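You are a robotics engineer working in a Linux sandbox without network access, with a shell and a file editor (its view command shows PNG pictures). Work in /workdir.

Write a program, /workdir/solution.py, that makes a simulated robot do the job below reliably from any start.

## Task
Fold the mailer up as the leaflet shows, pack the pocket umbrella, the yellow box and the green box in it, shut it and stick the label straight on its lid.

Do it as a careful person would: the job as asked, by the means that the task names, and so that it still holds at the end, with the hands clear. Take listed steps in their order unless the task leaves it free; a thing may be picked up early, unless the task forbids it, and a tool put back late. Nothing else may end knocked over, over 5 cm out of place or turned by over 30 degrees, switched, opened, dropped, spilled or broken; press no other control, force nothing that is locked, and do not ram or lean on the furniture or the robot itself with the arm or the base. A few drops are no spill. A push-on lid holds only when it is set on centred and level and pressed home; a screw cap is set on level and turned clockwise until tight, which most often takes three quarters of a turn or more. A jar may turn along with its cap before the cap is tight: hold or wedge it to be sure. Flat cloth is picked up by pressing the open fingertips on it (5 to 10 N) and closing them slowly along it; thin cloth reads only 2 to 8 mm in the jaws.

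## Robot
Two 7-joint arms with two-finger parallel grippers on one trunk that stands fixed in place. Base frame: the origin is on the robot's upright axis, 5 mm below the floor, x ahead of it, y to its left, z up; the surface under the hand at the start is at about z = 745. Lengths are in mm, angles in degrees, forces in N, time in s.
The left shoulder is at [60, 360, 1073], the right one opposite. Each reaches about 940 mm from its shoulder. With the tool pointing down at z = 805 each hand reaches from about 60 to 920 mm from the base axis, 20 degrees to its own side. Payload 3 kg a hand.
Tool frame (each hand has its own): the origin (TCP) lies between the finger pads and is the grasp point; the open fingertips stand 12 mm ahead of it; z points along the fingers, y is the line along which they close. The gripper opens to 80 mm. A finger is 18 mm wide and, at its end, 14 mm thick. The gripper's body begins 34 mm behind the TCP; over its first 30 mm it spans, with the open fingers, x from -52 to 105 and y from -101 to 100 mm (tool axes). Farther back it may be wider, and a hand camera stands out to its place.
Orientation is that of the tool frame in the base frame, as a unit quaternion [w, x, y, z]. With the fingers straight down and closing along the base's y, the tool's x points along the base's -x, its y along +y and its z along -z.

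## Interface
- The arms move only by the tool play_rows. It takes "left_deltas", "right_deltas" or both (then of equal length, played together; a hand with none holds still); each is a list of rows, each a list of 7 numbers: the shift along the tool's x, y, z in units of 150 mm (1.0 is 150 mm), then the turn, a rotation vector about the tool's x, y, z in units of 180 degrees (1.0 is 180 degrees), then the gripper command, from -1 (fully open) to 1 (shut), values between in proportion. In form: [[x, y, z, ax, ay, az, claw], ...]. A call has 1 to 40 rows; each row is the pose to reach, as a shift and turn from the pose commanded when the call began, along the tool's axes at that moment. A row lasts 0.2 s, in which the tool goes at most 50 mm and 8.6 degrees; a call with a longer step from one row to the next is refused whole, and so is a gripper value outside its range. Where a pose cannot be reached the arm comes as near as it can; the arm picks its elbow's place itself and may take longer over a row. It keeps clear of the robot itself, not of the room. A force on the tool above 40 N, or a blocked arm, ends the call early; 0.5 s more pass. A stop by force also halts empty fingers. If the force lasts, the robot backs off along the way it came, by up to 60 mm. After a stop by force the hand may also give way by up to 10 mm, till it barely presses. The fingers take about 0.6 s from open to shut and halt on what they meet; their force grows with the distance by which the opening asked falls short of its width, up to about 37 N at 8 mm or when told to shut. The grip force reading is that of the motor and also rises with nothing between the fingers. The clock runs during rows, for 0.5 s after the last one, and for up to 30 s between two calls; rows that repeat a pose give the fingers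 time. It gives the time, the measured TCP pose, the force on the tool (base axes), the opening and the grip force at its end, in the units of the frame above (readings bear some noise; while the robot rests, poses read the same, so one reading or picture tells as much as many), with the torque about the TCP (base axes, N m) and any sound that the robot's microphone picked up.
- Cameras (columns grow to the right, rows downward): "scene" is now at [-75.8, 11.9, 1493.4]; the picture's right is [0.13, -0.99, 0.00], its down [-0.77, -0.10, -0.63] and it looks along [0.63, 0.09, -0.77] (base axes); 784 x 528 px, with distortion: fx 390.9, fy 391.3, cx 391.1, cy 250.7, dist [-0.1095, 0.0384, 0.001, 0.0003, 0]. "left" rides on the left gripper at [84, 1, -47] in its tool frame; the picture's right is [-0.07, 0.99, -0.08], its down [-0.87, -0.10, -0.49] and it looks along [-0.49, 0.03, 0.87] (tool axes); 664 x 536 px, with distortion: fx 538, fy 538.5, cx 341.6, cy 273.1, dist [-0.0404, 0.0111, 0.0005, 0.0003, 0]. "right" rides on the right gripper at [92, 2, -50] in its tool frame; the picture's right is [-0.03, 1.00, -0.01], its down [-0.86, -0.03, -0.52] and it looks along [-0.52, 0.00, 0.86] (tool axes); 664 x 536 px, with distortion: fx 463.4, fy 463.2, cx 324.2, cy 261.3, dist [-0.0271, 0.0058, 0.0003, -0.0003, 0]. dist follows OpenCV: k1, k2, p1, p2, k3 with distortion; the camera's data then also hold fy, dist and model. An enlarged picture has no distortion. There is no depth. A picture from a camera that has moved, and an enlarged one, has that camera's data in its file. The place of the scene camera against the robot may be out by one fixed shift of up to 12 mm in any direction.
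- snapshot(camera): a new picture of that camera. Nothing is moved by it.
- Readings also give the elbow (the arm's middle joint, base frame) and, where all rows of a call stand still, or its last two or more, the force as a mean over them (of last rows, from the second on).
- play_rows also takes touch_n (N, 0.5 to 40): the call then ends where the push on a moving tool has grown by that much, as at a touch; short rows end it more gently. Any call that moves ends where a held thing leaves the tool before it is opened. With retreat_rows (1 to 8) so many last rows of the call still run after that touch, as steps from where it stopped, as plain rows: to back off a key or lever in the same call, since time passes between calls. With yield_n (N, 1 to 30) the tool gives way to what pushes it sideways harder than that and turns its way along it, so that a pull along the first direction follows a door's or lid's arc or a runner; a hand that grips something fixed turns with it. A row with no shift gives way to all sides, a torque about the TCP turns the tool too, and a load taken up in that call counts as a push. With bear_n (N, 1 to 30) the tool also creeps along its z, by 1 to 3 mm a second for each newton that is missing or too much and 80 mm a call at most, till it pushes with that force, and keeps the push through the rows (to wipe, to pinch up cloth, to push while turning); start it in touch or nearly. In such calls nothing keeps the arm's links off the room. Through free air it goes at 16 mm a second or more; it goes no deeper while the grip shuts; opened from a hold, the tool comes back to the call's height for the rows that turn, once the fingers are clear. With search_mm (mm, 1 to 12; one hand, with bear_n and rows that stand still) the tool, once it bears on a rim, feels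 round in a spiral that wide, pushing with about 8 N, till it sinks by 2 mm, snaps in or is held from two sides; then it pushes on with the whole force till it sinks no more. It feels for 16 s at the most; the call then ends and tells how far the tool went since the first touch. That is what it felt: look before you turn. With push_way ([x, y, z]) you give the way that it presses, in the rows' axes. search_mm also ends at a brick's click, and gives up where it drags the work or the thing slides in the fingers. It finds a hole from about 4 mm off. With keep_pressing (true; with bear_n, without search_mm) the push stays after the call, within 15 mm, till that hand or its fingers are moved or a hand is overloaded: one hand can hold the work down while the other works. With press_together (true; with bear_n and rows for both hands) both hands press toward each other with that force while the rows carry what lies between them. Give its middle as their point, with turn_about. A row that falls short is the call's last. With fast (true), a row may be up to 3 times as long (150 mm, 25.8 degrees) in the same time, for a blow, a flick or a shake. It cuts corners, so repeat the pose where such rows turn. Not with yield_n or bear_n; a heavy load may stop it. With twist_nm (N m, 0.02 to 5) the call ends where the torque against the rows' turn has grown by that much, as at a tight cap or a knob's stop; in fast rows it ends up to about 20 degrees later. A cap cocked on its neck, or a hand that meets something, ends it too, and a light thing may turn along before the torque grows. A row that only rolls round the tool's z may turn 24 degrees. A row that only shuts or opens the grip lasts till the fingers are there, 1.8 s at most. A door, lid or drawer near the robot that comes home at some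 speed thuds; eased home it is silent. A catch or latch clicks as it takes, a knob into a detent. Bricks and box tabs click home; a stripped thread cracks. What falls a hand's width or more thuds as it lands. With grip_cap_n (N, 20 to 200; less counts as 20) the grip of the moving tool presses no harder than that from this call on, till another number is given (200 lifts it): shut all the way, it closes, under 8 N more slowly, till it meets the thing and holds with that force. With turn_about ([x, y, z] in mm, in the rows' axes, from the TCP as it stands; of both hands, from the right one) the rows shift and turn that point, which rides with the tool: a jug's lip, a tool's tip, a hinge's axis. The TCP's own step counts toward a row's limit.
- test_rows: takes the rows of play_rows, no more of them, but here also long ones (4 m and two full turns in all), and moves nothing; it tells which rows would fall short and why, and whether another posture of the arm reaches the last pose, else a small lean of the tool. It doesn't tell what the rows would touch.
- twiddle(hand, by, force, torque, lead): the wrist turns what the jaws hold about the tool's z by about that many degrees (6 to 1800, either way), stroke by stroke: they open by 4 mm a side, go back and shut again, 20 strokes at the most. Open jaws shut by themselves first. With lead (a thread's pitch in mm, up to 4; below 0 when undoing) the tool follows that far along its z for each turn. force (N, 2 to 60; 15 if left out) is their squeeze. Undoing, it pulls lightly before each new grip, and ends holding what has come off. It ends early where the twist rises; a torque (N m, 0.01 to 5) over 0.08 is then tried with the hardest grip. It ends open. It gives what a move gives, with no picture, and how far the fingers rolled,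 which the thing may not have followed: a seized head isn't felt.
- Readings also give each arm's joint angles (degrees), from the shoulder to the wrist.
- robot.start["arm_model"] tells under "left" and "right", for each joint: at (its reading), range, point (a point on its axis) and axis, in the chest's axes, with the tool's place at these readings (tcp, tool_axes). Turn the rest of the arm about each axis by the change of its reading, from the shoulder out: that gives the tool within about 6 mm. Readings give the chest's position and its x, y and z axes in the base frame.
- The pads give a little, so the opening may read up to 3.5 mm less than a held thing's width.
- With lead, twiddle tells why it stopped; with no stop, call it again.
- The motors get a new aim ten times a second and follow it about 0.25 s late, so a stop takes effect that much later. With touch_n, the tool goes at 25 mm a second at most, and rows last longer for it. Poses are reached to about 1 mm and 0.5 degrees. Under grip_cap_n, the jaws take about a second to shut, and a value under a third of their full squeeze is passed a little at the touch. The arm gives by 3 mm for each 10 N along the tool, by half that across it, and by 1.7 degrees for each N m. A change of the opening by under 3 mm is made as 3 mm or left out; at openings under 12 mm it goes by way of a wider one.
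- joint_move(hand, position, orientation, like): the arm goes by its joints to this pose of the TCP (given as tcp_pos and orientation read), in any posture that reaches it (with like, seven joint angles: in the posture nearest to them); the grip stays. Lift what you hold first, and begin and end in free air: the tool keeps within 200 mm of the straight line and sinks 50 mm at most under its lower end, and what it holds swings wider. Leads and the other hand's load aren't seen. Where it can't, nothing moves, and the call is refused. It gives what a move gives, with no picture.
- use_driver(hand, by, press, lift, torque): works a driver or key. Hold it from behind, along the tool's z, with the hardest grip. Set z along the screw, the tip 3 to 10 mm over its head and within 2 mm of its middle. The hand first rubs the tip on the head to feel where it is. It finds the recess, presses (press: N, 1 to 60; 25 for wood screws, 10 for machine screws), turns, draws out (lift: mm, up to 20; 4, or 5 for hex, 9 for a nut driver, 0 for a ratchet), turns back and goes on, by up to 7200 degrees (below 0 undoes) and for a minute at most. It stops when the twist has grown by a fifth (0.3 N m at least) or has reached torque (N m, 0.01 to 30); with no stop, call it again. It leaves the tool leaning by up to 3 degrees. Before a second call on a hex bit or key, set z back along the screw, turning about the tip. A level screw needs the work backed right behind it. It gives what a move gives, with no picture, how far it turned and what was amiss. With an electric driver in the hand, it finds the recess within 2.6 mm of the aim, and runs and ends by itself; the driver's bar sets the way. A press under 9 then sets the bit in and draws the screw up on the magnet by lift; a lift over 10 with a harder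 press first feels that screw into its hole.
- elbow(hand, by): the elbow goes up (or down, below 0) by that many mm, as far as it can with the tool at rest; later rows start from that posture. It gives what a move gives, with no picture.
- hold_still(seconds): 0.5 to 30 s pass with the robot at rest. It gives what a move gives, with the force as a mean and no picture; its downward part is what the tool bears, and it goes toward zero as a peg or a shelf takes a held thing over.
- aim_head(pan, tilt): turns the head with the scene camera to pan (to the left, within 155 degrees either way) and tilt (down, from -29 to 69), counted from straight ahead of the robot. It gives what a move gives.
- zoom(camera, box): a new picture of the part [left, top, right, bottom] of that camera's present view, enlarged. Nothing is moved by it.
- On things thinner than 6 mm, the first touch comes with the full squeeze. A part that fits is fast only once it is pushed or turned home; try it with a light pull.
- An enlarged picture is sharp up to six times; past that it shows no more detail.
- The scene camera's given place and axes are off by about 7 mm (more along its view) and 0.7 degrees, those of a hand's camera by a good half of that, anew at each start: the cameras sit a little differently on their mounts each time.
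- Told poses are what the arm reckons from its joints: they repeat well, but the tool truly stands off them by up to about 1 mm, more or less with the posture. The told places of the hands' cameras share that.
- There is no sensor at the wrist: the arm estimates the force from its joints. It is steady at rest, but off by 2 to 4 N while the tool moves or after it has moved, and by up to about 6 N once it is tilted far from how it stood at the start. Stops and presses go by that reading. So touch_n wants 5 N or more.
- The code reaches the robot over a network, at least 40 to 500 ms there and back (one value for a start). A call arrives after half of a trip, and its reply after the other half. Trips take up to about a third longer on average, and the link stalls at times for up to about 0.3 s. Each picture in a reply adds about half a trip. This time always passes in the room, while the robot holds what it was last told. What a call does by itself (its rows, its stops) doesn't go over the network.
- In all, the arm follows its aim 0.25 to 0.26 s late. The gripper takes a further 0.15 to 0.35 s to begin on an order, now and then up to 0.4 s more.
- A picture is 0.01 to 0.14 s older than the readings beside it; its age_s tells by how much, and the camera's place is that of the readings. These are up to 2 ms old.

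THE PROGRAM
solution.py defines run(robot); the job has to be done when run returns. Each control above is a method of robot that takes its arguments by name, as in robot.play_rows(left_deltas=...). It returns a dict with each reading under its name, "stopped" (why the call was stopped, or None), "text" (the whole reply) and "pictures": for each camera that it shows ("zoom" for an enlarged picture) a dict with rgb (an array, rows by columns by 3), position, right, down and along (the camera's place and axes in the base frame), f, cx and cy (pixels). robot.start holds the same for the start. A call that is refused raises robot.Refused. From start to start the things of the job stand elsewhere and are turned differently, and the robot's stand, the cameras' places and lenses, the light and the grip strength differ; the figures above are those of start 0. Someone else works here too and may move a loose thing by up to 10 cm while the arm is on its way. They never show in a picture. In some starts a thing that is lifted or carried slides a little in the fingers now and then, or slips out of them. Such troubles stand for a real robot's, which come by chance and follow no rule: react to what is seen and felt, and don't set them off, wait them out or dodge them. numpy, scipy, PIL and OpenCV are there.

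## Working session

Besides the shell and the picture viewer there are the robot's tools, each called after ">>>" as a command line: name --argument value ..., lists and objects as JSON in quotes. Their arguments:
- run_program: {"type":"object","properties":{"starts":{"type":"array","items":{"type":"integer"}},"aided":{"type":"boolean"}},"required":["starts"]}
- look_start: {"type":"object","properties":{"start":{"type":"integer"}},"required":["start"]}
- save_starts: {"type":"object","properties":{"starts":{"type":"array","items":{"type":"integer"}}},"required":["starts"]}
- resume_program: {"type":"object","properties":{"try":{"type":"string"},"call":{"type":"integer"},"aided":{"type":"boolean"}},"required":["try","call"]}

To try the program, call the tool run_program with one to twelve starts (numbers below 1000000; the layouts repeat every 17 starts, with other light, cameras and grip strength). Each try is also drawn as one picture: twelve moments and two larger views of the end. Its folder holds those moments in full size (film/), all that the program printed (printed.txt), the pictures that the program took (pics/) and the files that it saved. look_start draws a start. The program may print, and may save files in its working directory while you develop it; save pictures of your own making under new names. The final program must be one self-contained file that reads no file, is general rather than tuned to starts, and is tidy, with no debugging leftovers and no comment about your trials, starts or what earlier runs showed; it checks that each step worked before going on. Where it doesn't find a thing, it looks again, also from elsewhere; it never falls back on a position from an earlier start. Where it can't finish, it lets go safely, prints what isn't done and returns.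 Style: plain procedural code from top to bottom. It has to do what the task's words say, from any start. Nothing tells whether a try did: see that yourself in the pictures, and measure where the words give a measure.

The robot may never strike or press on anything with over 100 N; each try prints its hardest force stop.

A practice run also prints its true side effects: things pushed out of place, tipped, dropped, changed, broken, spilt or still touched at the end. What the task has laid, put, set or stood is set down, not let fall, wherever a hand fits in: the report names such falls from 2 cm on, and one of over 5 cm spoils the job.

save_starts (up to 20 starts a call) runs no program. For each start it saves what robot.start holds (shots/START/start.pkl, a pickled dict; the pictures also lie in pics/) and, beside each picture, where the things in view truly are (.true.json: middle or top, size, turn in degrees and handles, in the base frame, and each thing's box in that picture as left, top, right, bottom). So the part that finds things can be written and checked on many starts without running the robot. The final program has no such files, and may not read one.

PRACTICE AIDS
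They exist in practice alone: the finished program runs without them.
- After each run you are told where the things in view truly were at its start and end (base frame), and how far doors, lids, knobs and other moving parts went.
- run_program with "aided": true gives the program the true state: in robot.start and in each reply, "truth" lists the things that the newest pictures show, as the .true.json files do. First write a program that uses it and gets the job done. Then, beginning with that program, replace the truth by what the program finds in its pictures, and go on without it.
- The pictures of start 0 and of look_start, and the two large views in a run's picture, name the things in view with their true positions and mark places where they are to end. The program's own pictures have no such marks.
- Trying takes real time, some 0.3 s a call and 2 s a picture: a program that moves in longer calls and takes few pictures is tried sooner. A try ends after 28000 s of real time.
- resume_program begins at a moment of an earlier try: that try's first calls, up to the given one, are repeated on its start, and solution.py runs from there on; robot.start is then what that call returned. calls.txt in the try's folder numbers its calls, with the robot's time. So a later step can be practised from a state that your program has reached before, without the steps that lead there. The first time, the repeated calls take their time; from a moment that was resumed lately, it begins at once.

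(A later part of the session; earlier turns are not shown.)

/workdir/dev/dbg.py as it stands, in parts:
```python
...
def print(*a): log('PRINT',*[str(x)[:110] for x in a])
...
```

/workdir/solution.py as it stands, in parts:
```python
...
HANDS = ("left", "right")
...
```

```bash
cd /workdir && dev/final; cut -c1-230 runs/150_start243/log.txt | grep -v "^insp"; cat src/70_shut.py | head -112
```

```text
#29 cal [592.  94. 141.] 0 err [ 0.4  0.7  0.  -0. ]
[38 survey] again yellow box
[90 clear_room] #94 blank [593.  94. 141.] 0.87 err [ 0.1  0.6  0.  -0. ]
#107 blank [516. 107. 179.] 0.9 err [ 0.5  0.5  0.  -0.5]
#121 blank [517.  73. -90.] 0.87 err [ 0.5  0.3  0.  -0.3]
[121 turn_blank] insp pinch [-74.1   0.3  15.6] [-0.6 -1.4  3.5] 2.7 [3]
[136 raise_walls] insp down [1.8 0.4]
[163 fold_all_ears] swivel right [-18.3  18.4  22.9 140.6  67.3  41.9 -56.1]
[210 fold_right_side] swivel right [  26.4   16.9    1.6  142.1   92.9   33.2 -148.6]
[248 fold_left_side]  #269 bring l e[259.4  11.3] F[0 1 2] g30.8[ -2  36   2 111  -2  32 -78] stopped in row 4 (left hand): the held thing left  
PRINT Trying again: the left arm stopped: stopped in row 4 (left hand): the held thing left the tool; the commanded 
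 #295 bring l e[213.2   8.3] F[0 2 1] g30.9[  0  32   3 118  -3  28 -79] stopped in row 7 (left hand): the held thing left  
PRINT Trying again: the left arm stopped: stopped in row 7 (left hand): the held thing left the tool; the commanded 
 #321 bring l e[0.8 0.1] F[0 2 1] g31.3[  8  10   9 148  -5  21 -69] stopped in row 15 (left hand): the held thing left 
PRINT Trying again: the left arm stopped: stopped in row 15 (left hand): the held thing left the tool; the commanded
  items pocket [-2.1 23.9 16. ] y5 t0 yellow [ 51.8 -29.6  14. ] y0 t0 green  [-41.7 -28.7  16. ] y1 t0
[403 pack] #465 locate [520. -10. -94.] 0.55 err [0.6 0.7 0.  0.2]
[465 shut] #471 label on box [360.4 264.8  75.  -23. ] 0 [807.0, 809.0] 0.8 err [ 0.1 -0.4 -0.7  0.3]
held 0.8 [ 2.9 -1.3 -0.   0. ]
[493 lay_label] #495 label on box [23.1 -0.4 59.  -1. ] 2 [790.0, 794.0] 1.0 err [-1.3  0.2  1.  -1.2]
#525 label on box [23.1 -0.4 59.  -1. ] 2 [790.0, 794.0] 1.0 err [-0.8  1.2  1.  -1.1]
[527 press_label] 


# ---------------------------------------------------------------- shutting the lid

def lid_frame(angle):
    """On the lid's crease: x along it, y out of the lid's outer face, z along the lid."""
    return state["box"] @ pose([0, HALF_DEPTH, WALL + 1.5], rot(X, angle))


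def wing_frame(hand, angle, lid):
    return lid_frame(lid) @ pose([SIDE[hand] * WING_HINGE, 0, 0], rot(Z, -SIDE[hand] * angle))


def flap_frame(angle, lid):
    return lid_frame(lid) @ pose([0, 0, LID], rot(X, angle))


def on_wing(hand, angle, lid):
    side = SIDE[hand]
    return wing_frame(hand, angle, lid) @ pose([side * 44, 0, 66], leaning(270 + side * 90, side * 52))


def on_flap(angle, lid):
    return flap_frame(angle, lid) @ pose([70, 0, 39], leaning(180, 60))


def crease_flap(lid):
    take_front_wall("left", 40)
    grasp = on_flap(0, lid)
    ready("right", 220, [(at("right", 260, 40, 260, 180, 45), 40), back(grasp, 90), back(grasp, 40)])
    move("right", grasp, 12)
    jaws("right", 0, grip_cap_n=200)
    move("right", [on_flap(*key) for key in np.linspace((0, lid), (115, lid), 24)])
    move("right", [on_flap(angle, lid) for angle in range(110, 59, -5)])
    jaws("right", 30)
    glide("right", [back(aim("right"), 60), at("right", 260, 20, 230, 220, 20)])
    leave_front_wall("left")


def crease_wings(lid):
    for hand in HANDS:
        ready(hand, 360)
    both({hand: [(back(on_wing(hand, 0, lid), 90), 40), back(on_wing(hand, 0, lid), 45)] for hand in HANDS}, 30)
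    both({hand: on_wing(hand, 0, lid) for hand in HANDS}, 12)
    both({hand: (aim(hand), 0) for hand in HANDS})
    keys = [(0, 0, lid), (35, 35, -27), (120, 35, -27), (47, 47, -27), (47, 120, -27), (35, 35, -27)]
    for first, second in zip(keys, keys[1:]):
        both({hand: [on_wing(hand, key[index], key[2]) for key in np.linspace(first, second, 13)[1:]]
              for index, hand in enumerate(HANDS)}, 20, 8)
    both({hand: (aim(hand), 60) for hand in HANDS})
    both({hand: [up(back(aim(hand), 35), 20), at(hand, 230, 0, 190, 300, 20)] for hand in HANDS})


def round_wing(hand, lid, slope, along=73, slant=27, out=0, behind=0):
    """The shut fingers behind the lid and the palm on the wing's corner, slanting so that it holds the tray back."""
    side = SIDE[hand]
    fingers = np.array([-side * cos(20) * cos(slant), cos(20) * sin(slant), -sin(20)])
    place = carry(lid_frame(lid), [side * (92 + out), 1.5 + behind, along])
    return tip(lid_frame(slope)[:3, :3] @ axes(fingers, Z), place, -13 * side, -9, -5), 0


def drawn(waypoint, distance):
    return back(waypoint[0], distance), waypoint[1]


def lower_by_wings(lid):
    """Folds the wings in and creases the lid so far down that it keeps them inside the walls."""
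    for hand in HANDS:
        ready(hand, 240)
    both({hand: [at(hand, 220, 90, 190, 220, 35), round_wing(hand, lid, lid + 6, out=60, behind=30)] for hand in HANDS})
    both({hand: round_wing(hand, lid, lid + 6, behind=12) for hand in HANDS}, 8)
    see('fork', state['box'])
    keys = [*np.linspace((lid, lid + 6), (14, 20), 6), (22, 20, 67), (30, 19, 63), (37, 15, 62, 24), (42, 12, 62, 10),
            (48, 15, 62, -3), (58, 20, 62, -3), (68, 25, 62, -3), (75, 30, 62, -3)]
    both({hand: [round_wing(hand, *key) for key in keys] for hand in HANDS}, 10)
    see('lower', state["box"])
    both({hand: [round_wing(hand, 58, 20, 62, -3), round_wing(hand, 30, 15, 62, -3), at(hand, 220, 50, 170, 240, 35)]
          for hand in HANDS})


def round_hinge(lid, clear=0):
    """One fingertip on the lid and the other behind the back wall."""
    front = carry(inv(state["box"]) @ lid_frame(lid), [-35, 1.5, 62])
    rear = np.array([-35, HALF_DEPTH + 1.5 + clear, 45])
    fingers = cos(30) * unit(np.cross(rear - front, X)) + sin(30) * X
    return state["box"] @ tip(axes(fingers, -X), (front + rear) / 2, 0, 8), min(norm(rear - front), 80)


def before_flap(flap, lid, radius=36, clear=0):
    place = carry(flap_frame(flap, lid), [-25, 1.5 + clear, radius])
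    return tip(state["box"][:3, :3] @ leaning(270, 0, -20), place, 0, -8), 50


def tuck_flap(lid):
    """Guides the flap behind the front wall and presses the lid down. Tells whether it went all the way."""
    ready("left", 300)
    ready("right", 270)
    glide("left", [at("left", 150, 70, 200, 330, 20), drawn(round_hinge(lid, 10), 40)])
    move("left", [round_hinge(lid, 10), round_hinge(57)], 6)
    glide("right", [at("right", 120, -70, 200, 290, 20), before_flap(55, 56, 36, 50)])
    move("right", [before_flap(flap, 57) for flap in range(50, 116, 5)], 6)
    see('tuck')
    keys = ((113, 60, 36), (111, 64, 35), (108, 68, 32), (104, 72, 28), (100, 76, 22))
    both({"left": [round_hinge(key[1]) for key in keys], "right": [before_flap(*key) for key in keys]}, 4)
    see('tuck')
    glide("right", [before_flap(100, 76, 18, 20), at("right", 40, -85, 110, 290, 15, -12)])
    move("left", [round_hinge(lid) for lid in (80, 84, 88)], 4)
    glide("right", (at("right", 30, -50, 95, 310, 25, -10), 20))
    go({"right": at("right", 30, -50, 66, 310, 25, -10)}, 5, touch_n=20)
    home = (inv(state["box"]) @ measured("right"))[2, 3] < 80
    glide("right", [up(aim("right"), 40), at("right", 230, -60, 150, 270)])
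    glide("left", [back(aim("left"), 60), at("left", 230, 0, 150, 330)])
```

```bash
cd /workdir && python3 - <<'E'
for d in('149_start243','149_start73'):
    L=[l.split() for l in open(f'runs/{d}/calls.txt')]; t=0; o=[]
    for l in L:
        dt=float(l[1])-t; t=float(l[1]); k={'play_rows':'','joint_move':'J','snapshot':'S','zoom':'Z','hold_still':'H','elbow':'E'}.get(l[3],l[3])
        o.append((f'[{l[0]}]' if k in('Z',) else '')+(k if k in('S','Z') else f'{k}{dt:.1f}'))
    print(d,' '.join(o)); print()
E
sed -n 1,125p src/40_start.py
```

```text
149_start243 H1.2 J3.6 J3.9 S [5]Z [6]Z 3.0 S 3.5 S 3.5 S 4.8 3.7 1.9 J3.3 3.3 S 3.5 S 3.5 S 5.5 3.6 2.0 J3.4 S S S S [31]Z S [33]Z S [35]Z S [37]Z [38]Z J4.0 1.8 S [42]Z 2.0 S 3.3 1.2 2.5 3.2 1.5 1.6 1.7 1.4 J3.5 J2.2 1.7 S [57]Z 2.0 S 3.3 1.2 2.5 3.5 1.6 1.6 1.9 J2.8 1.6 S [70]Z 2.0 S 3.3 1.2 2.3 3.5 1.6 1.6 1.7 1.4 J2.8 S [83]Z J2.6 J3.2 2.1 3.4 6.2 1.3 1.6 1.9 1.8 J2.9 J3.3 S [96]Z J3.3 J4.5 2.1 3.4 8.2 1.5 2.0 1.9 J3.5 J2.4 S [108]Z J3.0 J2.8 2.0 3.3 4.8 1.3 1.6 1.7 1.8 J2.3 J2.2 S [121]Z J3.6 4.0 2.1 1.2 1.9 4.3 4.4 1.5 1.2 1.6 3.3 5.6 7.5 2.6 E1.8 1.7 [138]Z J2.7 3.0 1.7 3.7 3.7 3.6 4.9 2.0 J2.0 2.2 1.7 1.6 1.2 1.5 2.4 J4.4 3.0 1.7 3.2 3.8 3.5 5.0 1.9 J2.3 2.4 E1.0 1.8 1.8 [167]Z 2.4 2.4 4.4 1.7 [172]Z J2.8 2.2 1.7 1.6 1.2 1.6 2.3 J2.0 [181]Z 4.3 5.9 [184]Z 1.4 1.6 2.3 J3.3 2.2 5.1 2.8 4.7 2.0 1.1 1.9 1.8 2.0 2.6 2.6 1.5 1.4 2.1 1.6 1.3 2.3 3.6 J2.0 2.1 E1.1 1.7 1.6 J2.2 2.3 1.8 2.0 [216]Z 2.4 2.7 4.4 1.7 [221]Z J3.1 2.1 5.2 2.7 4.8 2.0 1.6 1.8 1.8 1.9 2.5 2.5 1.6 1.6 2.1 1.6 1.6 2.1 1.8 E1.0 1.2 1.5 2.4 1.3 1.4 J2.7 J1.9 [249]Z S [251]Z J2.4 2.5 1.8 1.5 J2.9 1.8 S [259]Z 2.5 S 3.3 1.1 2.6 4.1 2.4 3.6 2.0 2.1 2.6 5.0 4.1 1.2 1.6 2.3 1.6 1.3 J2.6 J1.8 [280]Z S S [283]Z J2.1 1.8 S [287]Z 2.4 S 3.3 3.2 2.4 3.5 3.5 4.2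 1.5 4.8 1.5 J3.1 [300]Z S S [303]Z J2.6 1.8 S [307]Z 2.4 S 3.4 2.9 1.6 4.1 2.8 4.1 1.4 4.5 1.6 J3.1 [320]Z S [322]Z J2.6 2.3 1.7 1.6 J4.9 3.7 1.8 1.6 5.7 3.2 2.0 2.8 1.2 1.5 3.1 J2.1 J3.6 3.4 1.7 1.6 3.4 3.4 3.3 3.4 3.4 2.4 2.7 1.2 1.1 J2.3 J2.4 [354]Z J4.8 J4.4 5.0 2.6 6.3 3.8 1.1 1.2 J3.3 J3.4 [365]Z J3.5 J3.7 3.2 2.9 2.9 5.4 2.8 2.0 1.6 1.5 2.2 2.4 2.5 1.4 1.3 J2.4 J4.7 [383]Z S [385]Z [386]Z J4.1 1.9 S 3.2 2.9 1.6 3.5 2.0 4.7 J2.8 2.0 S 4.6 1.3 1.2 2.3 1.3 1.2 1.3 2.4 2.8 1.1 J3.6 1.7 1.8 S 2.1 1.5 2.3 1.1 1.4 2.5 1.1 1.7 2.2 1.9 1.4 2.3 1.1 1.4 2.4 1.2 1.5 2.3 1.1 1.4 2.3 1.2 1.4 2.5 1.1 1.6 2.3 1.1 1.5 S 1.3 J2.5

149_start73 H1.1 J3.4 J3.5 S [5]Z [6]Z 2.6 H1.2 1.0 S 3.4 S 3.3 S 4.8 4.0 1.9 J3.2 3.3 S 3.4 S 3.4 S 5.4 3.9 1.9 J3.4 S S S S [33]Z S [35]Z S [37]Z S [39]Z [40]Z J4.0 1.6 S [44]Z 1.9 S 3.2 1.2 2.7 3.0 1.4 1.5 1.7 1.3 J3.4 J2.0 1.9 S [59]Z 1.9 S 3.2 1.1 2.6 3.5 1.5 1.4 1.7 J2.8 1.7 S [72]Z 2.4 S 3.3 1.0 2.5 3.0 1.4 1.5 1.7 1.2 J2.7 S [85]Z J3.0 J3.1 3.1 4.0 5.7 1.2 1.5 1.9 1.7 J4.2 J3.2 S [98]Z J3.4 J4.5 1.9 3.3 8.9 2.6 1.3 1.4 1.7 1.7 J3.9 J2.6 S [112]Z J3.6 3.9 2.0 1.1 1.3 4.3 4.2 1.4 1.1 1.4 3.5 5.5 7.4 2.5 E1.4 1.8 [129]Z J2.6 2.8 1.7 3.0 3.7 3.5 4.9 1.9 J1.7 2.0 1.7 1.5 1.0 1.9 2.3 J4.3 2.9 E1.2 1.7 3.0 3.7 3.5 4.8 1.9 J2.2 2.2 1.7 1.7 [158]Z 2.2 2.3 4.3 1.6 [163]Z J2.8 2.1 1.7 1.4 1.1 1.5 2.2 J2.1 [172]Z 4.1 5.8 [175]Z 1.3 1.5 2.3 J3.1 2.1 E1.0 5.0 2.7 4.7 2.1 1.6 1.8 1.7 1.9 1.8 2.6 2.9 2.0 1.5 2.0 1.5 1.5 2.1 3.4 J1.9 2.3 1.7 1.4 J2.2 2.2 1.7 1.9 [208]Z 2.2 2.7 4.3 1.6 [213]Z J2.9 2.1 5.1 2.6 4.7 1.9 1.7 1.2 1.7 1.9 2.3 2.5 1.5 1.9 2.1 1.4 1.5 2.1 1.8 E1.0 1.0 1.5 2.3 1.2 1.3 J2.6 J1.9 [241]Z S [243]Z J2.2 2.3 1.6 1.5 J2.8 1.6 S [251]Z 1.9 S 3.2 1.1 2.5 4.1 2.2 3.5 1.7 2.1 2.5 4.8 4.1 1.1 1.4 3.1 1.5 1.4 J1.9 J1.7 [272]Z S S [275]Z J2.0 1.7 S [279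]Z 2.3 S 3.2 3.3 2.5 3.4 2.7 4.1 1.5 4.6 1.5 J3.0 [292]Z S S [295]Z J2.4 2.0 S [299]Z 3.0 S 3.1 2.9 1.5 4.5 2.8 4.0 1.5 4.5 1.5 J3.1 [312]Z S [314]Z J2.4 2.2 1.7 1.9 J4.8 3.7 1.7 1.5 5.6 3.1 1.5 3.4 1.1 1.4 2.3 J1.9 J3.4 3.3 1.8 1.7 3.3 3.2 3.3 3.3 3.3 2.5 2.7 1.1 1.1 J2.3 J2.3 [346]Z J4.6 J5.1 4.9 2.4 6.3 3.7 1.1 1.0 J3.3 J3.3 [357]Z J3.3 J3.7 3.0 2.9 2.7 5.3 2.7 1.9 1.4 1.5 2.1 2.3 2.5 1.2 2.0 J2.4 J4.3 [375]Z S [377]Z [378]Z J3.9 1.9 S 3.8 2.8 1.5 3.5 1.9 4.8 J2.2 1.9 S 4.4 1.7 1.1 2.3 1.2 1.1 1.5 2.2 2.7 1.1 J3.5 1.7 1.7 S 2.2 1.4 2.2 1.1 1.3 2.3 1.1 1.4 2.3 1.0 1.3 2.1 1.1 1.3 2.4 1.1 1.4 2.2 1.1 1.3 2.2 1.1 1.3 2.3 1.1 1.4 2.1 1.1 1.5 S 1.4 J2.4



# ---------------------------------------------------------------- taking things up

def grasps(name, packing):
    """The ways to take an item, as (effort, opening, waypoints): along or across it, upright or leaning."""
    place, size = state["things"][name]
    is_box = name != "pocket umbrella"
    for quarter, lean in product(range(4), [0] if packing else [0, 20, 35, 47, -15]):
        camera = heading(place[:3, 0]) + 90 * quarter
        upright, leant = leaning(camera), leaning(camera) @ rot(Y, lean)
        middle = place[:3, 3] + max(8 * is_box, 4 + 7 * abs(sin(lean))) * Z
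        if quarter % 2 and is_box:
            # One finger first slides the box a little, so that the other is sure to pass its far end.
            for finger in (-40, 40):
                tilted, along = rot(upright[:, 0], np.copysign(17, finger)) @ leant, upright[:, 1] * np.sign(finger)
                end = middle + along * size[0] / 2
                yield 30 + abs(lean), 80, [tip(tilted, end + 8 * along, finger), tip(tilted, end - 3 * along, finger),
                                           tip(leant, end - 3 * along, finger), tip(leant, middle - 3 * along)]
        elif quarter % 2 == 0 and not (is_box and packing):
            for shift, turn in [(10, 0)] if packing else product((0, -15, 15) + (-50, 50) * (not is_box), (0, -20, 20)):
                yield (abs(lean) + abs(shift) + 2 * abs(turn), min(size[1] + 34 + abs(turn), 80),
                       [tip(rot(Z, turn) @ leant, middle + shift * upright[:, 0])])


def grasp_room(name, way):
    return hand_clearance(way, [other for other in state["things"] if other != name])


def best_grasp(hand, name, packing):
    def cost(effort, way):
        turned, strained = abs(twist(hand, way[0])), strain(hand, wrist(way[0]))
        return (effort + 0.1 * turned + 10 * max(turned - 130, 0) + 0.1 * strained + 2 * max(strained - 70, 0)
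                + 25 * max(9 - grasp_room(name, way), 0))

    return min(((cost(effort, way), opening, way) for effort, opening, way in grasps(name, packing)),
               key=lambda grasp: grasp[0])


def take(hand, name, packing):
    """Looks at an item from close by, grips it, and tells how wide the grip is."""
    for attempt in range(4):
        expected = state["things"][name][0][:3, 3]
        _, opening, way = best_grasp(hand, name, packing)
        swing(hand, above(hand, pose(expected, leaning(heading(way[-1][:3, 0]))) @ pose(35 * X), 165))
        jaws(hand, 80)
        views = [look(hand), look_at(expected, 130)]
        found = fit_thing(views, name, expected) or fit_thing(views[:1], name, expected) or find(name, [hand])
        place, size = state["things"][name] = found
        moved = norm(place[:3, 3] - expected)
        if moved > 25:
            continue
        check_item(name, views)
        _, opening, way = best_grasp(hand, name, packing)
        if grasp_room(name, way) < 3:
            raise Trouble(f"the hand has no room at the {name}")
        glide(hand, turn_to(hand, above(hand, way[0], 100)) + [(above(hand, way[0], 55), opening)])
        view = look(hand)
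        if lies_there(view, name) or (attempt > 1 and moved < 3):
            if not (go({hand: [up(way[0], 25), way[0]]}, 6, touch_n=12) or go({hand: way}, 6, 3)):
                width = jaws(hand, 0, grip_cap_n=20)
                if abs(width - size[0 if len(way) > 1 else 1]) < 10:
                    return width
                jaws(hand, opening)
        else:
            keep('moved', [view])
        log('again', name)
        glide(hand, [up(aim(hand), 30), above(hand, way[0], 150)])
    raise Trouble(f"the {name} could not be taken up")


def lift_over(hand, name, goal):
    """Waypoints that carry an item to above a pose, as low as the feeder allows."""
    line = np.linspace(aim(hand)[:3, 3], goal[:3, 3], 20)
    height = 42 if clearance(*footprint("label feeder"), line)[0] > state["things"][name][1][0] / 2 + 30 else 95
    return [above(hand, tool, height) for tool in [aim(hand)] + turn_to(hand, goal)]


def park(name, turning):
    hand = nearest_hand(state["things"][name][0])
    if turning and best_grasp(hand, name, False)[0] > best_grasp(OTHER[hand], name, False)[0] + 45:
        hand = OTHER[hand]
    withdraw(OTHER[hand])
    width = take(hand, name, False)
    place, size = state["things"][name]
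    spot = parking_place(hand, name, turning)
    goal = spot @ inv(place) @ aim(hand)
    move(hand, lift_over(hand, name, goal) + [up(goal, 12)], 25)
    go({hand: up(goal, 0.5)}, 4, touch_n=8)
    jaws(hand, min(width + 20, 80))
    glide(hand, [up(aim(hand), 30), above(hand, aim(hand), 130)])
    state["things"][name] = spot, size


def clear_room():
    queue = list(ITEMS[::-1])
    for attempt in range(9):
        blocking = [name for name in queue if room_for(name, state["things"][name][0], True) < 5]
        if not blocking:
            return
        try:
            park(blocking[0], True)
        except Trouble as trouble:
            print(f"Trying again: {trouble}.")
            let_go()
            # What has slipped may lie on its neighbours and goes first; what could not be taken waits for them.
            queue.sort(key=lambda name: (name == blocking[0]) != (SLIPPED in str(trouble)))
            with suppress(Trouble):
                find(blocking[0])
    raise Trouble(f"the {blocking[0]} could not be moved out of the way")


# ---------------------------------------------------------------- turning the blank

def in_corner(corner, quarter, clear=0):
    """The shut fingers standing in the corner between an ear and a side wall, in the mailer's frame."""
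    half = np.array([9, 13.8] if quarter % 2 == 0 else [13.8, 9])
    return tip(leaning(90 * quarter), np.r_[corner * ([160.5, 64.5] + half + clear), 1.3])


def best_stand(hand, corner, route):
    """For how many poses of a route the hand can stand in a corner, with what margin, and turned by how many quarters."""
    stands = []
    for quarter in range(4):
        pairs = [[frame @ in_corner(corner, quarter, clear) for clear in (0, 7)] for frame in route]
```

View /workdir/runs/149_start243/film.png

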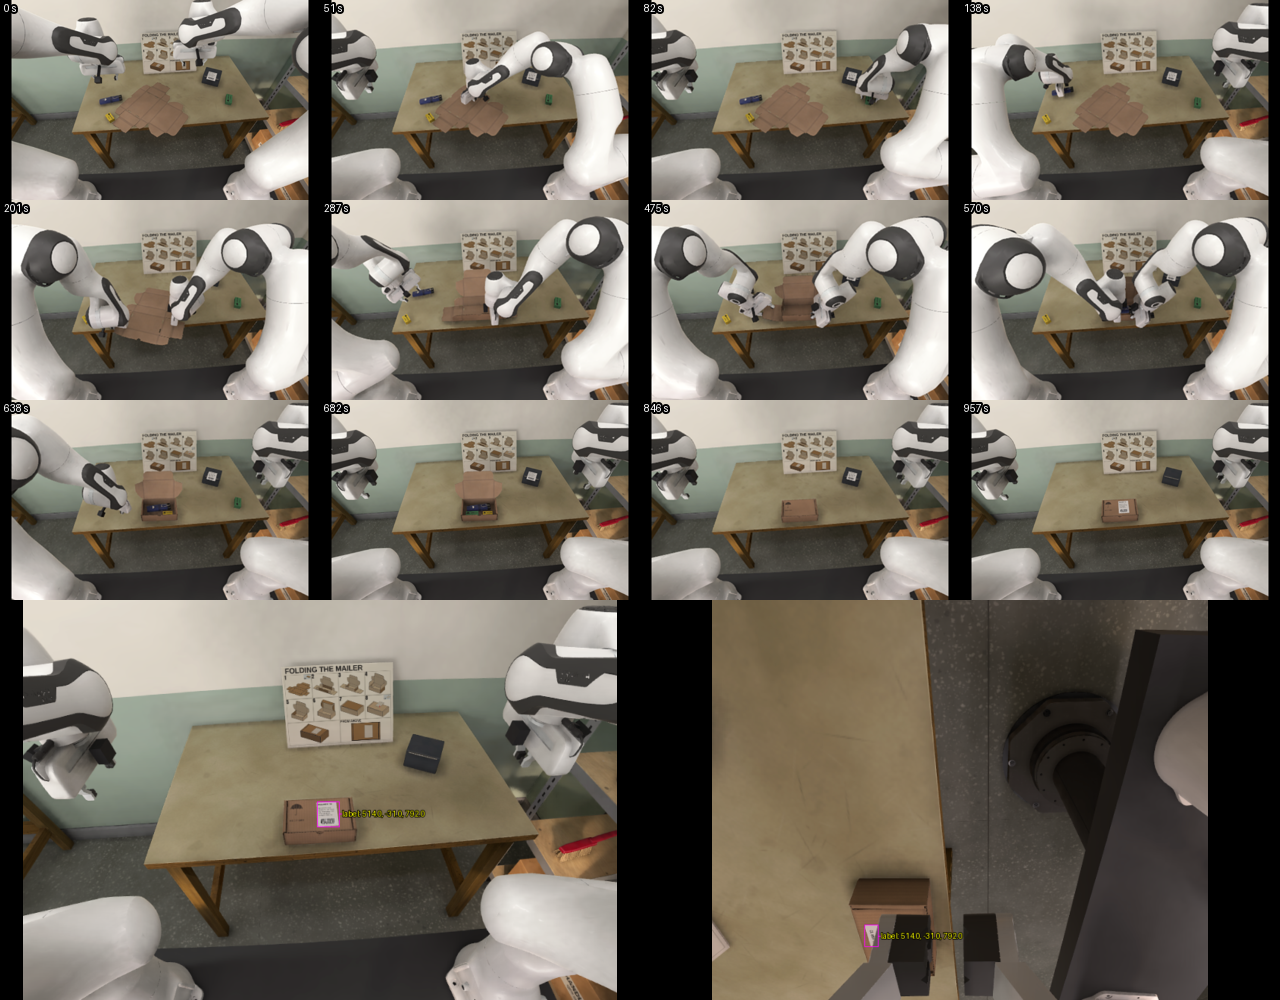

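```bash
cd /workdir && cat > dev/spy.py <<'E'


import sys
class Spy:
    def __init__(s,r): s.r=r; s.start=r.start; s.Refused=r.Refused; s.n=0; s.f=open('spy.txt','w')
    def __getattr__(s,n):
        def f(**k):
            r=getattr(s.r,n)(**k); s.n+=1
            if 'left_wrist_force' in r:
                F=max(norm(r[h+'_wrist_force']) for h in HANDS)
                if r.get('stopped') or F>30:
                    fr=sys._getframe(1); st=[]
                    while fr and fr.f_code.co_name!='run': st.append(f'{fr.f_code.co_name}:{fr.f_lineno}'); fr=fr.f_back
                    s.f.write(f"{s.n} {n} {' '.join(st)} F={F:.0f} | {r.get('stopped')}\n"); s.f.flush()
            return r
        return f
_run=run
def run(robot): _run(Spy(robot))
E
dev/final; cat dev/spy.py >> solution.py; cat src/80_label.py
```

```text
# ---------------------------------------------------------------- the label

LABEL_SPOT = pose([25, 0, 60])
# Rows of lean, out, height. The left hand reaches across the lid, so it has to stand steeper.
LAYING = {"right": [(52, 5, 32), (52, 10, 23), (52, 13, 15), (52, 40, 17), (52, 75, 60)],
          "left": [(39, -2, 35), (34, 6, 24), (29, 11, 15), (29, 40, 17), (29, 75, 60)]}


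def on_label(hand, lean, out=16, height=0):
    """The pinch on the label's free corner from the hand's own side, in the label's frame."""
    return tip(leaning(270, SIDE[hand] * lean), np.array([SIDE[hand] * out, -38, height]))


def peel_label():
    """Lifts the label off the feeder, and tells with which hand."""
    withdraw(*HANDS)
    feeder = find("label feeder")
    views = [look_at(feeder[0][:3, 3] + 60 * Z, 130)]
    label = label_on_feeder(views, feeder)[0]
    hand = min(HANDS, key=lambda hand: strain(hand, wrist(label @ on_label(hand, 58))) - 20 * SIDE[hand])
    swing(hand, above(hand, label @ pose(-20 * Y, leaning(270)), 120))
    jaws(hand, 80)
    label, share = label_on_feeder(views + [look(hand)], feeder)
    check_label(label, share)
    if share < 0.3:
        raise Trouble("the label was not found on its feeder")
    grasp = label @ on_label(hand, 58)
    glide(hand, [(up(back(grasp, 45), 60), 30), back(grasp, 45) @ pose(-8 * SIDE[hand] * Y)])
    move(hand, grasp, 5)
    jaws(hand, 0, grip_cap_n=200)
    move(hand, up(grasp, 50), 4)
    move(hand, up(grasp, 100), 10)
    return hand


def fetch_label():
    """Brings the label over the lid. Tells which hand holds it, and how that hand is set off from its planned pinch."""
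    for attempt in range(3):
        hand = peel_label()
        move(hand, [state["box"] @ LABEL_SPOT @ on_label(hand, 52, 5, height) for height in (110, 60)], 25)
        ready(OTHER[hand], 360, [(at(OTHER[hand], 85 - 25 * SIDE[hand], 0, 150, 360, 22), 80)])
        planned = about(-38 * Y, X, 4) @ up(on_label(hand, 94), 2)
        view = look(OTHER[hand])
        label, share = fit_label([view], aim(hand) @ inv(planned), [5, 5, 0, 5])
        keep('held', [view]); log('held', round(share, 2), flat_numbers(planned @ inv(aim(hand)) @ label))
        if share > 0.25:
            return hand, inv(label @ planned) @ aim(hand)
    raise Trouble("the label did not come along")


def dab(hand, tool):
    move(hand, up(tool, 9))
    feel(hand, tool, 8)


def lay_label():
    """One hand lowers the label's edge on the lid, and the other pins it there while the first lets go."""
    hand, offset = fetch_label()
    other, side, spot = OTHER[hand], SIDE[hand], state["box"] @ LABEL_SPOT
    path = [spot @ on_label(hand, *key) @ offset for key in LAYING[hand]]
    pinning = spot @ tip(leaning(270 - 90 * side, 10 - 32 * side), np.array([-25 * side, 15, 0]), 0, 8)
    move(hand, path[:3], 3)
    glide(other, (up(pinning, 30), 0))
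    dab(other, pinning)
    bear(other, 12)
    jaws(hand, 10)
    move(hand, path[3], 4)
    glide(hand, [path[4], at(hand, 230, -60, 170)])
    withdraw(hand)
    glide(other, [up(pinning, 30), at(other, 0, 0, 170, 360)])


def label_on_lid():
    """The label's pose, seen from above by the left hand."""
    glide("left", (at("left", 0, 0, 170, 360), 80))
    view = look("left")
    label, share = fit_label([view], state["box"] @ LABEL_SPOT, [10, 10, 0, 5])
    keep('laid', [view]); check_label(label, share)
    if share < 0.5:
        raise Trouble("the label does not lie on the lid")
    return label


def press_label():
    withdraw("right")
    label = label_on_lid()
    jaws("left", 0)
    for u in (-20, 0, 20):
        for v in (0, -31, 31):
            dab("left", label @ tip(leaning(180), np.array([u, v, 0])))
            move("left", up(aim("left"), 12))
    skew = gap(label_on_lid(), state["box"])[1]
    withdraw(*HANDS)
    if skew > 5:
        raise Trouble(f"the label sits {skew:.0f} degrees askew")
```

>>> run_program --starts '[243]'

```text
start 243: the program ran to its end; ended at 937 s after 435 calls; force stops 0; side effects: none; picture: runs/151_start243/film.png
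truly, at the start (base frame, mm): mailer middle [593.0, 94.0, 734.0], turned 141.0 degrees; pocket umbrella middle [637.0, 312.0, 746.0], turned -77.0 degrees; mailer inside top [590.0, 91.0, 736.0], turned 141.0 degrees; yellow box middle [490.0, 294.0, 744.0], turned -143.0 degrees; green box middle [586.0, -468.0, 746.0], turned -23.0 degrees; label middle [758.0, -387.0, 808.0], turned -117.0 degrees; mailer right front ear middle [550.0, 243.0, 734.0], turned to -0.0 degrees (shut 90.0, open 0.0); mailer right wall top middle [464.0, 197.0, 734.0], turned to 0.0 degrees (shut 90.0, open 0.0); mailer right outer wall middle [490.0, 177.0, 734.0], turned to 0.0 degrees (shut 90.0, open 0.0); mailer right inner wall middle [440.0, 217.0, 734.0], turned to 0.0 degrees (shut 90.0, open 0.0); mailer front wall middle [649.0, 164.0, 734.0], turned to 0.0 degrees (shut 90.0, open 0.0); mailer left lid wing middle [567.0, -118.0, 734.0], turned to 0.0 degrees (shut 90.0, open 0.0); mailer right back ear middle [438.0, 104.0, 734.0], turned to 0.0 degrees (shut 90.0, open 0.0); mailer left back ear middle [636.0, -55.0, 734.0], turned to 0.0 degrees (shut 90.0, open 0.0); mailer tuck flap middle [426.0, -112.0, 734.0], turned to -0.0 degrees (shut 90.0, open 0.0); mailer lid middle [480.0, -46.0, 734.0], turned to -0.0 degrees (shut 90.0, open 0.0)
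truly, at the end (base frame, mm): label middle [521.0, -27.0, 792.0], turned -95.0 degrees
truly, parts that move: mailer right front ear turns from 90 (shut) to 0 (open) degrees: -0 at the start, -0 to 155.9 on the way, 89.5 at the end; mailer right wall top turns from 90 (shut) to 0 (open) degrees: 0 at the start, 0 to 99.3 on the way, 89.8 at the end; mailer right outer wall turns from 90 (shut) to 0 (open) degrees: 0 at the start, -0.9 to 90.5 on the way, 89.5 at the end; mailer right inner wall turns from 90 (shut) to 0 (open) degrees: 0 at the start, 0 to 107.9 on the way, 89.5 at the end; mailer front wall turns from 90 (shut) to 0 (open) degrees: 0 at the start, 0 to 89.6 on the way, 89.4 at the end; mailer left lid wing turns from 90 (shut) to 0 (open) degrees: 0 at the start, -0.3 to 120.1 on the way, 88.9 at the end; mailer right back ear turns from 90 (shut) to 0 (open) degrees: 0 at the start, 0 to 155.2 on the way, 89.5 at the end; mailer left back ear turns from 90 (shut) to 0 (open) degrees: 0 at the start, 0 to 156.5 on the way, 89.5 at the end
The mailer is folded, packed, shut and labelled.
```

```bash
cd /workdir && dev/final; cut -c1-250 runs/151_start243/spy.txt
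```

```text
14 play_rows go:149 feel:723 calibrate:755 survey:1674 F=3 | stopped in row 13 (left hand): the force on the tool changed by as much as was asked; the commanded pose now lies on the row's line, as far along as the tool got
24 play_rows go:149 feel:723 calibrate:755 survey:1674 F=2 | stopped in row 13 (right hand): the force on the tool changed by as much as was asked; the commanded pose now lies on the row's line, as far along as the tool got
393 play_rows go:149 feel:723 dab:1626 lay_label:1637 F=3 | stopped in row 8 (left hand): the force on the tool changed by as much as was asked; the commanded pose now lies on the row's line, as far along as the tool got
406 play_rows go:149 feel:723 dab:1626 press_label:1662 F=3 | stopped in row 8 (left hand): the force on the tool changed by as much as was asked; the commanded pose now lies on the row's line, as far along as the tool got
409 play_rows go:149 feel:723 dab:1626 press_label:1662 F=3 | stopped in row 8 (left hand): the force on the tool changed by as much as was asked; the commanded pose now lies on the row's line, as far along as the tool got
412 play_rows go:149 feel:723 dab:1626 press_label:1662 F=2 | stopped in row 7 (left hand): the force on the tool changed by as much as was asked; the commanded pose now lies on the row's line, as far along as the tool got
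415 play_rows go:149 feel:723 dab:1626 press_label:1662 F=3 | stopped in row 8 (left hand): the force on the tool changed by as much as was asked; the commanded pose now lies on the row's line, as far along as the tool got
418 play_rows go:149 feel:723 dab:1626 press_label:1662 F=2 | stopped in row 9 (left hand): the force on the tool changed by as much as was asked; the commanded pose now lies on the row's line, as far along as the tool got
421 play_rows go:149 feel:723 dab:1626 press_label:1662 F=3 | stopped in row 6 (left hand): the force on the tool changed by as much as was asked; the commanded pose now lies on the row's line, as far along as the tool got
424 play_rows go:149 feel:723 dab:1626 press_label:1662 F=3 | stopped in row 8 (left hand): the force on the tool changed by as much as was asked; the commanded pose now lies on the row's line, as far along as the tool got
427 play_rows go:149 feel:723 dab:1626 press_label:1662 F=4 | stopped in row 8 (left hand): the force on the tool changed by as much as was asked; the commanded pose now lies on the row's line, as far along as the tool got
430 play_rows go:149 feel:723 dab:1626 press_label:1662 F=3 | stopped in row 7 (left hand): the force on the tool changed by as much as was asked; the commanded pose now lies on the row's line, as far along as the tool got
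```

```bash
cd /workdir && cat > solution.py <<'E'
def run(robot):
    s=robot.start; print(s.get('stopped'),s.get('left_wrist_force'),s.get('right_wrist_force'))
E
```

```text
(no output)
```

>>> resume_program --try "149_start243" --call 248

```text
start 243: the program ran to its end; ended at 539 s after 0 calls; force stops 2, the hardest at 77 N; side effects: none; picture: runs/152_start243/film.png
truly, at the start (base frame, mm): mailer middle [593.0, 94.0, 734.0], turned 141.0 degrees; pocket umbrella middle [637.0, 312.0, 746.0], turned -77.0 degrees; mailer inside top [590.0, 91.0, 736.0], turned 141.0 degrees; yellow box middle [490.0, 294.0, 744.0], turned -143.0 degrees; green box middle [586.0, -468.0, 746.0], turned -23.0 degrees; label middle [758.0, -387.0, 808.0], turned -117.0 degrees; mailer right front ear middle [550.0, 243.0, 734.0], turned to -0.0 degrees (shut 90.0, open 0.0); mailer right wall top middle [464.0, 197.0, 734.0], turned to 0.0 degrees (shut 90.0, open 0.0); mailer right outer wall middle [490.0, 177.0, 734.0], turned to 0.0 degrees (shut 90.0, open 0.0); mailer right inner wall middle [440.0, 217.0, 734.0], turned to 0.0 degrees (shut 90.0, open 0.0); mailer front wall middle [649.0, 164.0, 734.0], turned to 0.0 degrees (shut 90.0, open 0.0); mailer left lid wing middle [567.0, -118.0, 734.0], turned to 0.0 degrees (shut 90.0, open 0.0); mailer right back ear middle [438.0, 104.0, 734.0], turned to 0.0 degrees (shut 90.0, open 0.0); mailer left back ear middle [636.0, -55.0, 734.0], turned to 0.0 degrees (shut 90.0, open 0.0); mailer tuck flap middle [426.0, -112.0, 734.0], turned to -0.0 degrees (shut 90.0, open 0.0); mailer lid middle [480.0, -46.0, 734.0], turned to -0.0 degrees (shut 90.0, open 0.0)
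truly, at the end (base frame, mm): mailer middle [518.0, -4.0, 734.0], turned -91.0 degrees; pocket umbrella middle [711.0, 379.0, 746.0], turned -77.0 degrees; mailer inside top [522.0, -4.0, 736.0], turned -91.0 degrees; yellow box middle [486.0, 438.0, 744.0], turned -143.0 degrees; green box middle [553.0, -517.0, 746.0], turned -23.0 degrees; label middle [758.0, -387.0, 808.0], turned -117.0 degrees; mailer right lid wing middle [580.0, -118.0, 854.0], turned to 0.3 degrees (shut 90.0, open 0.0)
truly, parts that move: mailer right front ear turns from 90 (shut) to 0 (open) degrees: -0 at the start, -0 to 156.4 on the way, 89.5 at the end; mailer right wall top turns from 90 (shut) to 0 (open) degrees: 0 at the start, 0 to 99.3 on the way, 88.9 at the end; mailer right outer wall turns from 90 (shut) to 0 (open) degrees: 0 at the start, -0.6 to 90.6 on the way, 89.5 at the end; mailer right inner wall turns from 90 (shut) to 0 (open) degrees: 0 at the start, 0 to 111.1 on the way, 90.4 at the end; mailer front wall turns from 90 (shut) to 0 (open) degrees: 0 at the start, 0 to 89.7 on the way, 88.9 at the end; mailer left lid wing turns from 90 (shut) to 0 (open) degrees: 0 at the start, 0 to 0.2 on the way, 0.2 at the end; mailer right back ear turns from 90 (shut) to 0 (open) degrees: 0 at the start, 0 to 156 on the way, 89.5 at the end; mailer left back ear turns from 90 (shut) to 0 (open) degrees: 0 at the start, 0 to 156.5 on the way, 89.5 at the end
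None [0.3, 1.3, 1.7] [0.4, 0.8, 0.4]
```

>>> resume_program --try "149_start243" --call 194

```text
start 243: the program ran to its end; ended at 428 s after 0 calls; force stops 2, the hardest at 77 N; side effects: um box right side is still touched; um box right inner is still touched; um box left front ear is still touched; picture: runs/153_start243/film.png
truly, at the start (base frame, mm): mailer middle [593.0, 94.0, 734.0], turned 141.0 degrees; pocket umbrella middle [637.0, 312.0, 746.0], turned -77.0 degrees; mailer inside top [590.0, 91.0, 736.0], turned 141.0 degrees; yellow box middle [490.0, 294.0, 744.0], turned -143.0 degrees; green box middle [586.0, -468.0, 746.0], turned -23.0 degrees; label middle [758.0, -387.0, 808.0], turned -117.0 degrees; mailer right front ear middle [550.0, 243.0, 734.0], turned to -0.0 degrees (shut 90.0, open 0.0); mailer right wall top middle [464.0, 197.0, 734.0], turned to 0.0 degrees (shut 90.0, open 0.0); mailer right outer wall middle [490.0, 177.0, 734.0], turned to 0.0 degrees (shut 90.0, open 0.0); mailer right inner wall middle [440.0, 217.0, 734.0], turned to 0.0 degrees (shut 90.0, open 0.0); mailer front wall middle [649.0, 164.0, 734.0], turned to 0.0 degrees (shut 90.0, open 0.0); mailer left lid wing middle [567.0, -118.0, 734.0], turned to 0.0 degrees (shut 90.0, open 0.0); mailer right back ear middle [438.0, 104.0, 734.0], turned to 0.0 degrees (shut 90.0, open 0.0); mailer left back ear middle [636.0, -55.0, 734.0], turned to 0.0 degrees (shut 90.0, open 0.0); mailer tuck flap middle [426.0, -112.0, 734.0], turned to -0.0 degrees (shut 90.0, open 0.0); mailer lid middle [480.0, -46.0, 734.0], turned to -0.0 degrees (shut 90.0, open 0.0)
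truly, at the end (base frame, mm): mailer middle [519.0, -7.0, 735.0], turned -90.0 degrees; pocket umbrella middle [711.0, 379.0, 746.0], turned -77.0 degrees; mailer inside top [523.0, -7.0, 736.0], turned -90.0 degrees; yellow box middle [486.0, 438.0, 744.0], turned -143.0 degrees; green box middle [553.0, -517.0, 746.0], turned -23.0 degrees; mailer right inner wall middle [520.0, -95.0, 765.0], turned to 66.5 degrees (shut 90.0, open 0.0); mailer right front ear middle [484.0, -108.0, 765.0], turned to 89.4 degrees (shut 90.0, open 0.0); mailer right outer wall middle [520.0, -111.0, 764.0], turned to 89.0 degrees (shut 90.0, open 0.0); mailer right wall top middle [520.0, -108.0, 792.0], turned to 94.9 degrees (shut 90.0, open 0.0); mailer left front ear middle [482.0, 94.0, 764.0], turned to 86.3 degrees (shut 90.0, open 0.0); mailer right back ear middle [556.0, -107.0, 764.0], turned to 89.4 degrees (shut 90.0, open 0.0); mailer left outer wall middle [518.0, 125.0, 735.0], turned to 0.4 degrees (shut 90.0, open 0.0); mailer left wall top middle [518.0, 157.0, 735.0], turned to -0.0 degrees (shut 90.0, open 0.0); mailer left back ear middle [555.0, 97.0, 764.0], turned to 81.5 degrees (shut 90.0, open 0.0); mailer left inner wall middle [518.0, 189.0, 735.0], turned to -0.0 degrees (shut 90.0, open 0.0); mailer front wall middle [456.0, -8.0, 763.0], turned to 85.5 degrees (shut 90.0, open 0.0)
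truly, parts that move: mailer right front ear turns from 90 (shut) to 0 (open) degrees: -0 at the start, -0 to 156.4 on the way, 89.4 at the end; mailer right wall top turns from 90 (shut) to 0 (open) degrees: 0 at the start, 0 to 99.3 on the way, 94.9 at the end; mailer right outer wall turns from 90 (shut) to 0 (open) degrees: 0 at the start, -0.6 to 90.5 on the way, 89 at the end; mailer right inner wall turns from 90 (shut) to 0 (open) degrees: 0 at the start, 0 to 66.5 on the way, 66.5 at the end; mailer front wall turns from 90 (shut) to 0 (open) degrees: 0 at the start, 0 to 89.7 on the way, 85.5 at the end; mailer left lid wing turns from 90 (shut) to 0 (open) degrees: 0 at the start, 0 to 0.2 on the way, 0.2 at the end; mailer right back ear turns from 90 (shut) to 0 (open) degrees: 0 at the start, 0 to 156 on the way, 89.4 at the end; mailer left back ear turns from 90 (shut) to 0 (open) degrees: 0 at the start, 0 to 156.5 on the way, 81.5 at the end
stopped in row 1 (left hand): the force on the tool passed its limit at 40 N (the readings are from after the stop); the commanded pose is now the measured one [-0.3, 0.1, 3.2] [0.5, 1.7, 1.5]
```

>>> resume_program --try "149_start243" --call 193

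```text
start 243: the program ran to its end; ended at 427 s after 0 calls; force stops 1, the hardest at 77 N; side effects: um box right inner is still touched; um box left front ear is still touched; um box left back ear is still touched; picture: runs/154_start243/film.png
truly, at the start (base frame, mm): mailer middle [593.0, 94.0, 734.0], turned 141.0 degrees; pocket umbrella middle [637.0, 312.0, 746.0], turned -77.0 degrees; mailer inside top [590.0, 91.0, 736.0], turned 141.0 degrees; yellow box middle [490.0, 294.0, 744.0], turned -143.0 degrees; green box middle [586.0, -468.0, 746.0], turned -23.0 degrees; label middle [758.0, -387.0, 808.0], turned -117.0 degrees; mailer right front ear middle [550.0, 243.0, 734.0], turned to -0.0 degrees (shut 90.0, open 0.0); mailer right wall top middle [464.0, 197.0, 734.0], turned to 0.0 degrees (shut 90.0, open 0.0); mailer right outer wall middle [490.0, 177.0, 734.0], turned to 0.0 degrees (shut 90.0, open 0.0); mailer right inner wall middle [440.0, 217.0, 734.0], turned to 0.0 degrees (shut 90.0, open 0.0); mailer front wall middle [649.0, 164.0, 734.0], turned to 0.0 degrees (shut 90.0, open 0.0); mailer left lid wing middle [567.0, -118.0, 734.0], turned to 0.0 degrees (shut 90.0, open 0.0); mailer right back ear middle [438.0, 104.0, 734.0], turned to 0.0 degrees (shut 90.0, open 0.0); mailer left back ear middle [636.0, -55.0, 734.0], turned to 0.0 degrees (shut 90.0, open 0.0); mailer tuck flap middle [426.0, -112.0, 734.0], turned to -0.0 degrees (shut 90.0, open 0.0); mailer lid middle [480.0, -46.0, 734.0], turned to -0.0 degrees (shut 90.0, open 0.0)
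truly, at the end (base frame, mm): mailer middle [519.0, -4.0, 734.0], turned -89.0 degrees; pocket umbrella middle [711.0, 379.0, 746.0], turned -77.0 degrees; mailer inside top [523.0, -4.0, 736.0], turned -89.0 degrees; yellow box middle [486.0, 438.0, 744.0], turned -143.0 degrees; green box middle [553.0, -517.0, 746.0], turned -23.0 degrees; mailer right front ear middle [485.0, -105.0, 763.0], turned to 89.5 degrees (shut 90.0, open 0.0); mailer right outer wall middle [520.0, -108.0, 764.0], turned to 89.0 degrees (shut 90.0, open 0.0); mailer right inner wall middle [520.0, -92.0, 765.0], turned to 62.2 degrees (shut 90.0, open 0.0); mailer right wall top middle [520.0, -105.0, 792.0], turned to 98.0 degrees (shut 90.0, open 0.0); mailer left front ear middle [483.0, 96.0, 763.0], turned to 88.1 degrees (shut 90.0, open 0.0); mailer right back ear middle [555.0, -104.0, 763.0], turned to 89.5 degrees (shut 90.0, open 0.0); mailer left outer wall middle [518.0, 128.0, 735.0], turned to 0.6 degrees (shut 90.0, open 0.0); mailer left wall top middle [517.0, 160.0, 735.0], turned to 0.0 degrees (shut 90.0, open 0.0); mailer left back ear middle [553.0, 97.0, 763.0], turned to 88.1 degrees (shut 90.0, open 0.0); mailer left inner wall middle [517.0, 192.0, 735.0], turned to -0.0 degrees (shut 90.0, open 0.0); mailer front wall middle [456.0, -5.0, 763.0], turned to 87.3 degrees (shut 90.0, open 0.0)
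truly, parts that move: mailer right front ear turns from 90 (shut) to 0 (open) degrees: -0 at the start, -0 to 156.4 on the way, 89.5 at the end; mailer right wall top turns from 90 (shut) to 0 (open) degrees: 0 at the start, 0 to 99.3 on the way, 98 at the end; mailer right outer wall turns from 90 (shut) to 0 (open) degrees: 0 at the start, -0.6 to 90.5 on the way, 89 at the end; mailer right inner wall turns from 90 (shut) to 0 (open) degrees: 0 at the start, 0 to 62.2 on the way, 62.2 at the end; mailer front wall turns from 90 (shut) to 0 (open) degrees: 0 at the start, 0 to 89.7 on the way, 87.3 at the end; mailer left lid wing turns from 90 (shut) to 0 (open) degrees: 0 at the start, 0 to 0.2 on the way, 0.2 at the end; mailer right back ear turns from 90 (shut) to 0 (open) degrees: 0 at the start, 0 to 156 on the way, 89.5 at the end; mailer left back ear turns from 90 (shut) to 0 (open) degrees: 0 at the start, 0 to 156.5 on the way, 88.1 at the end
None [2.2, 2.2, 18.0] [0.3, 6.9, 2.5]
```

```bash
cd /workdir && dev/final && diff solution.py dev/bak/final149.py && echo restored
```

```text
restored
```

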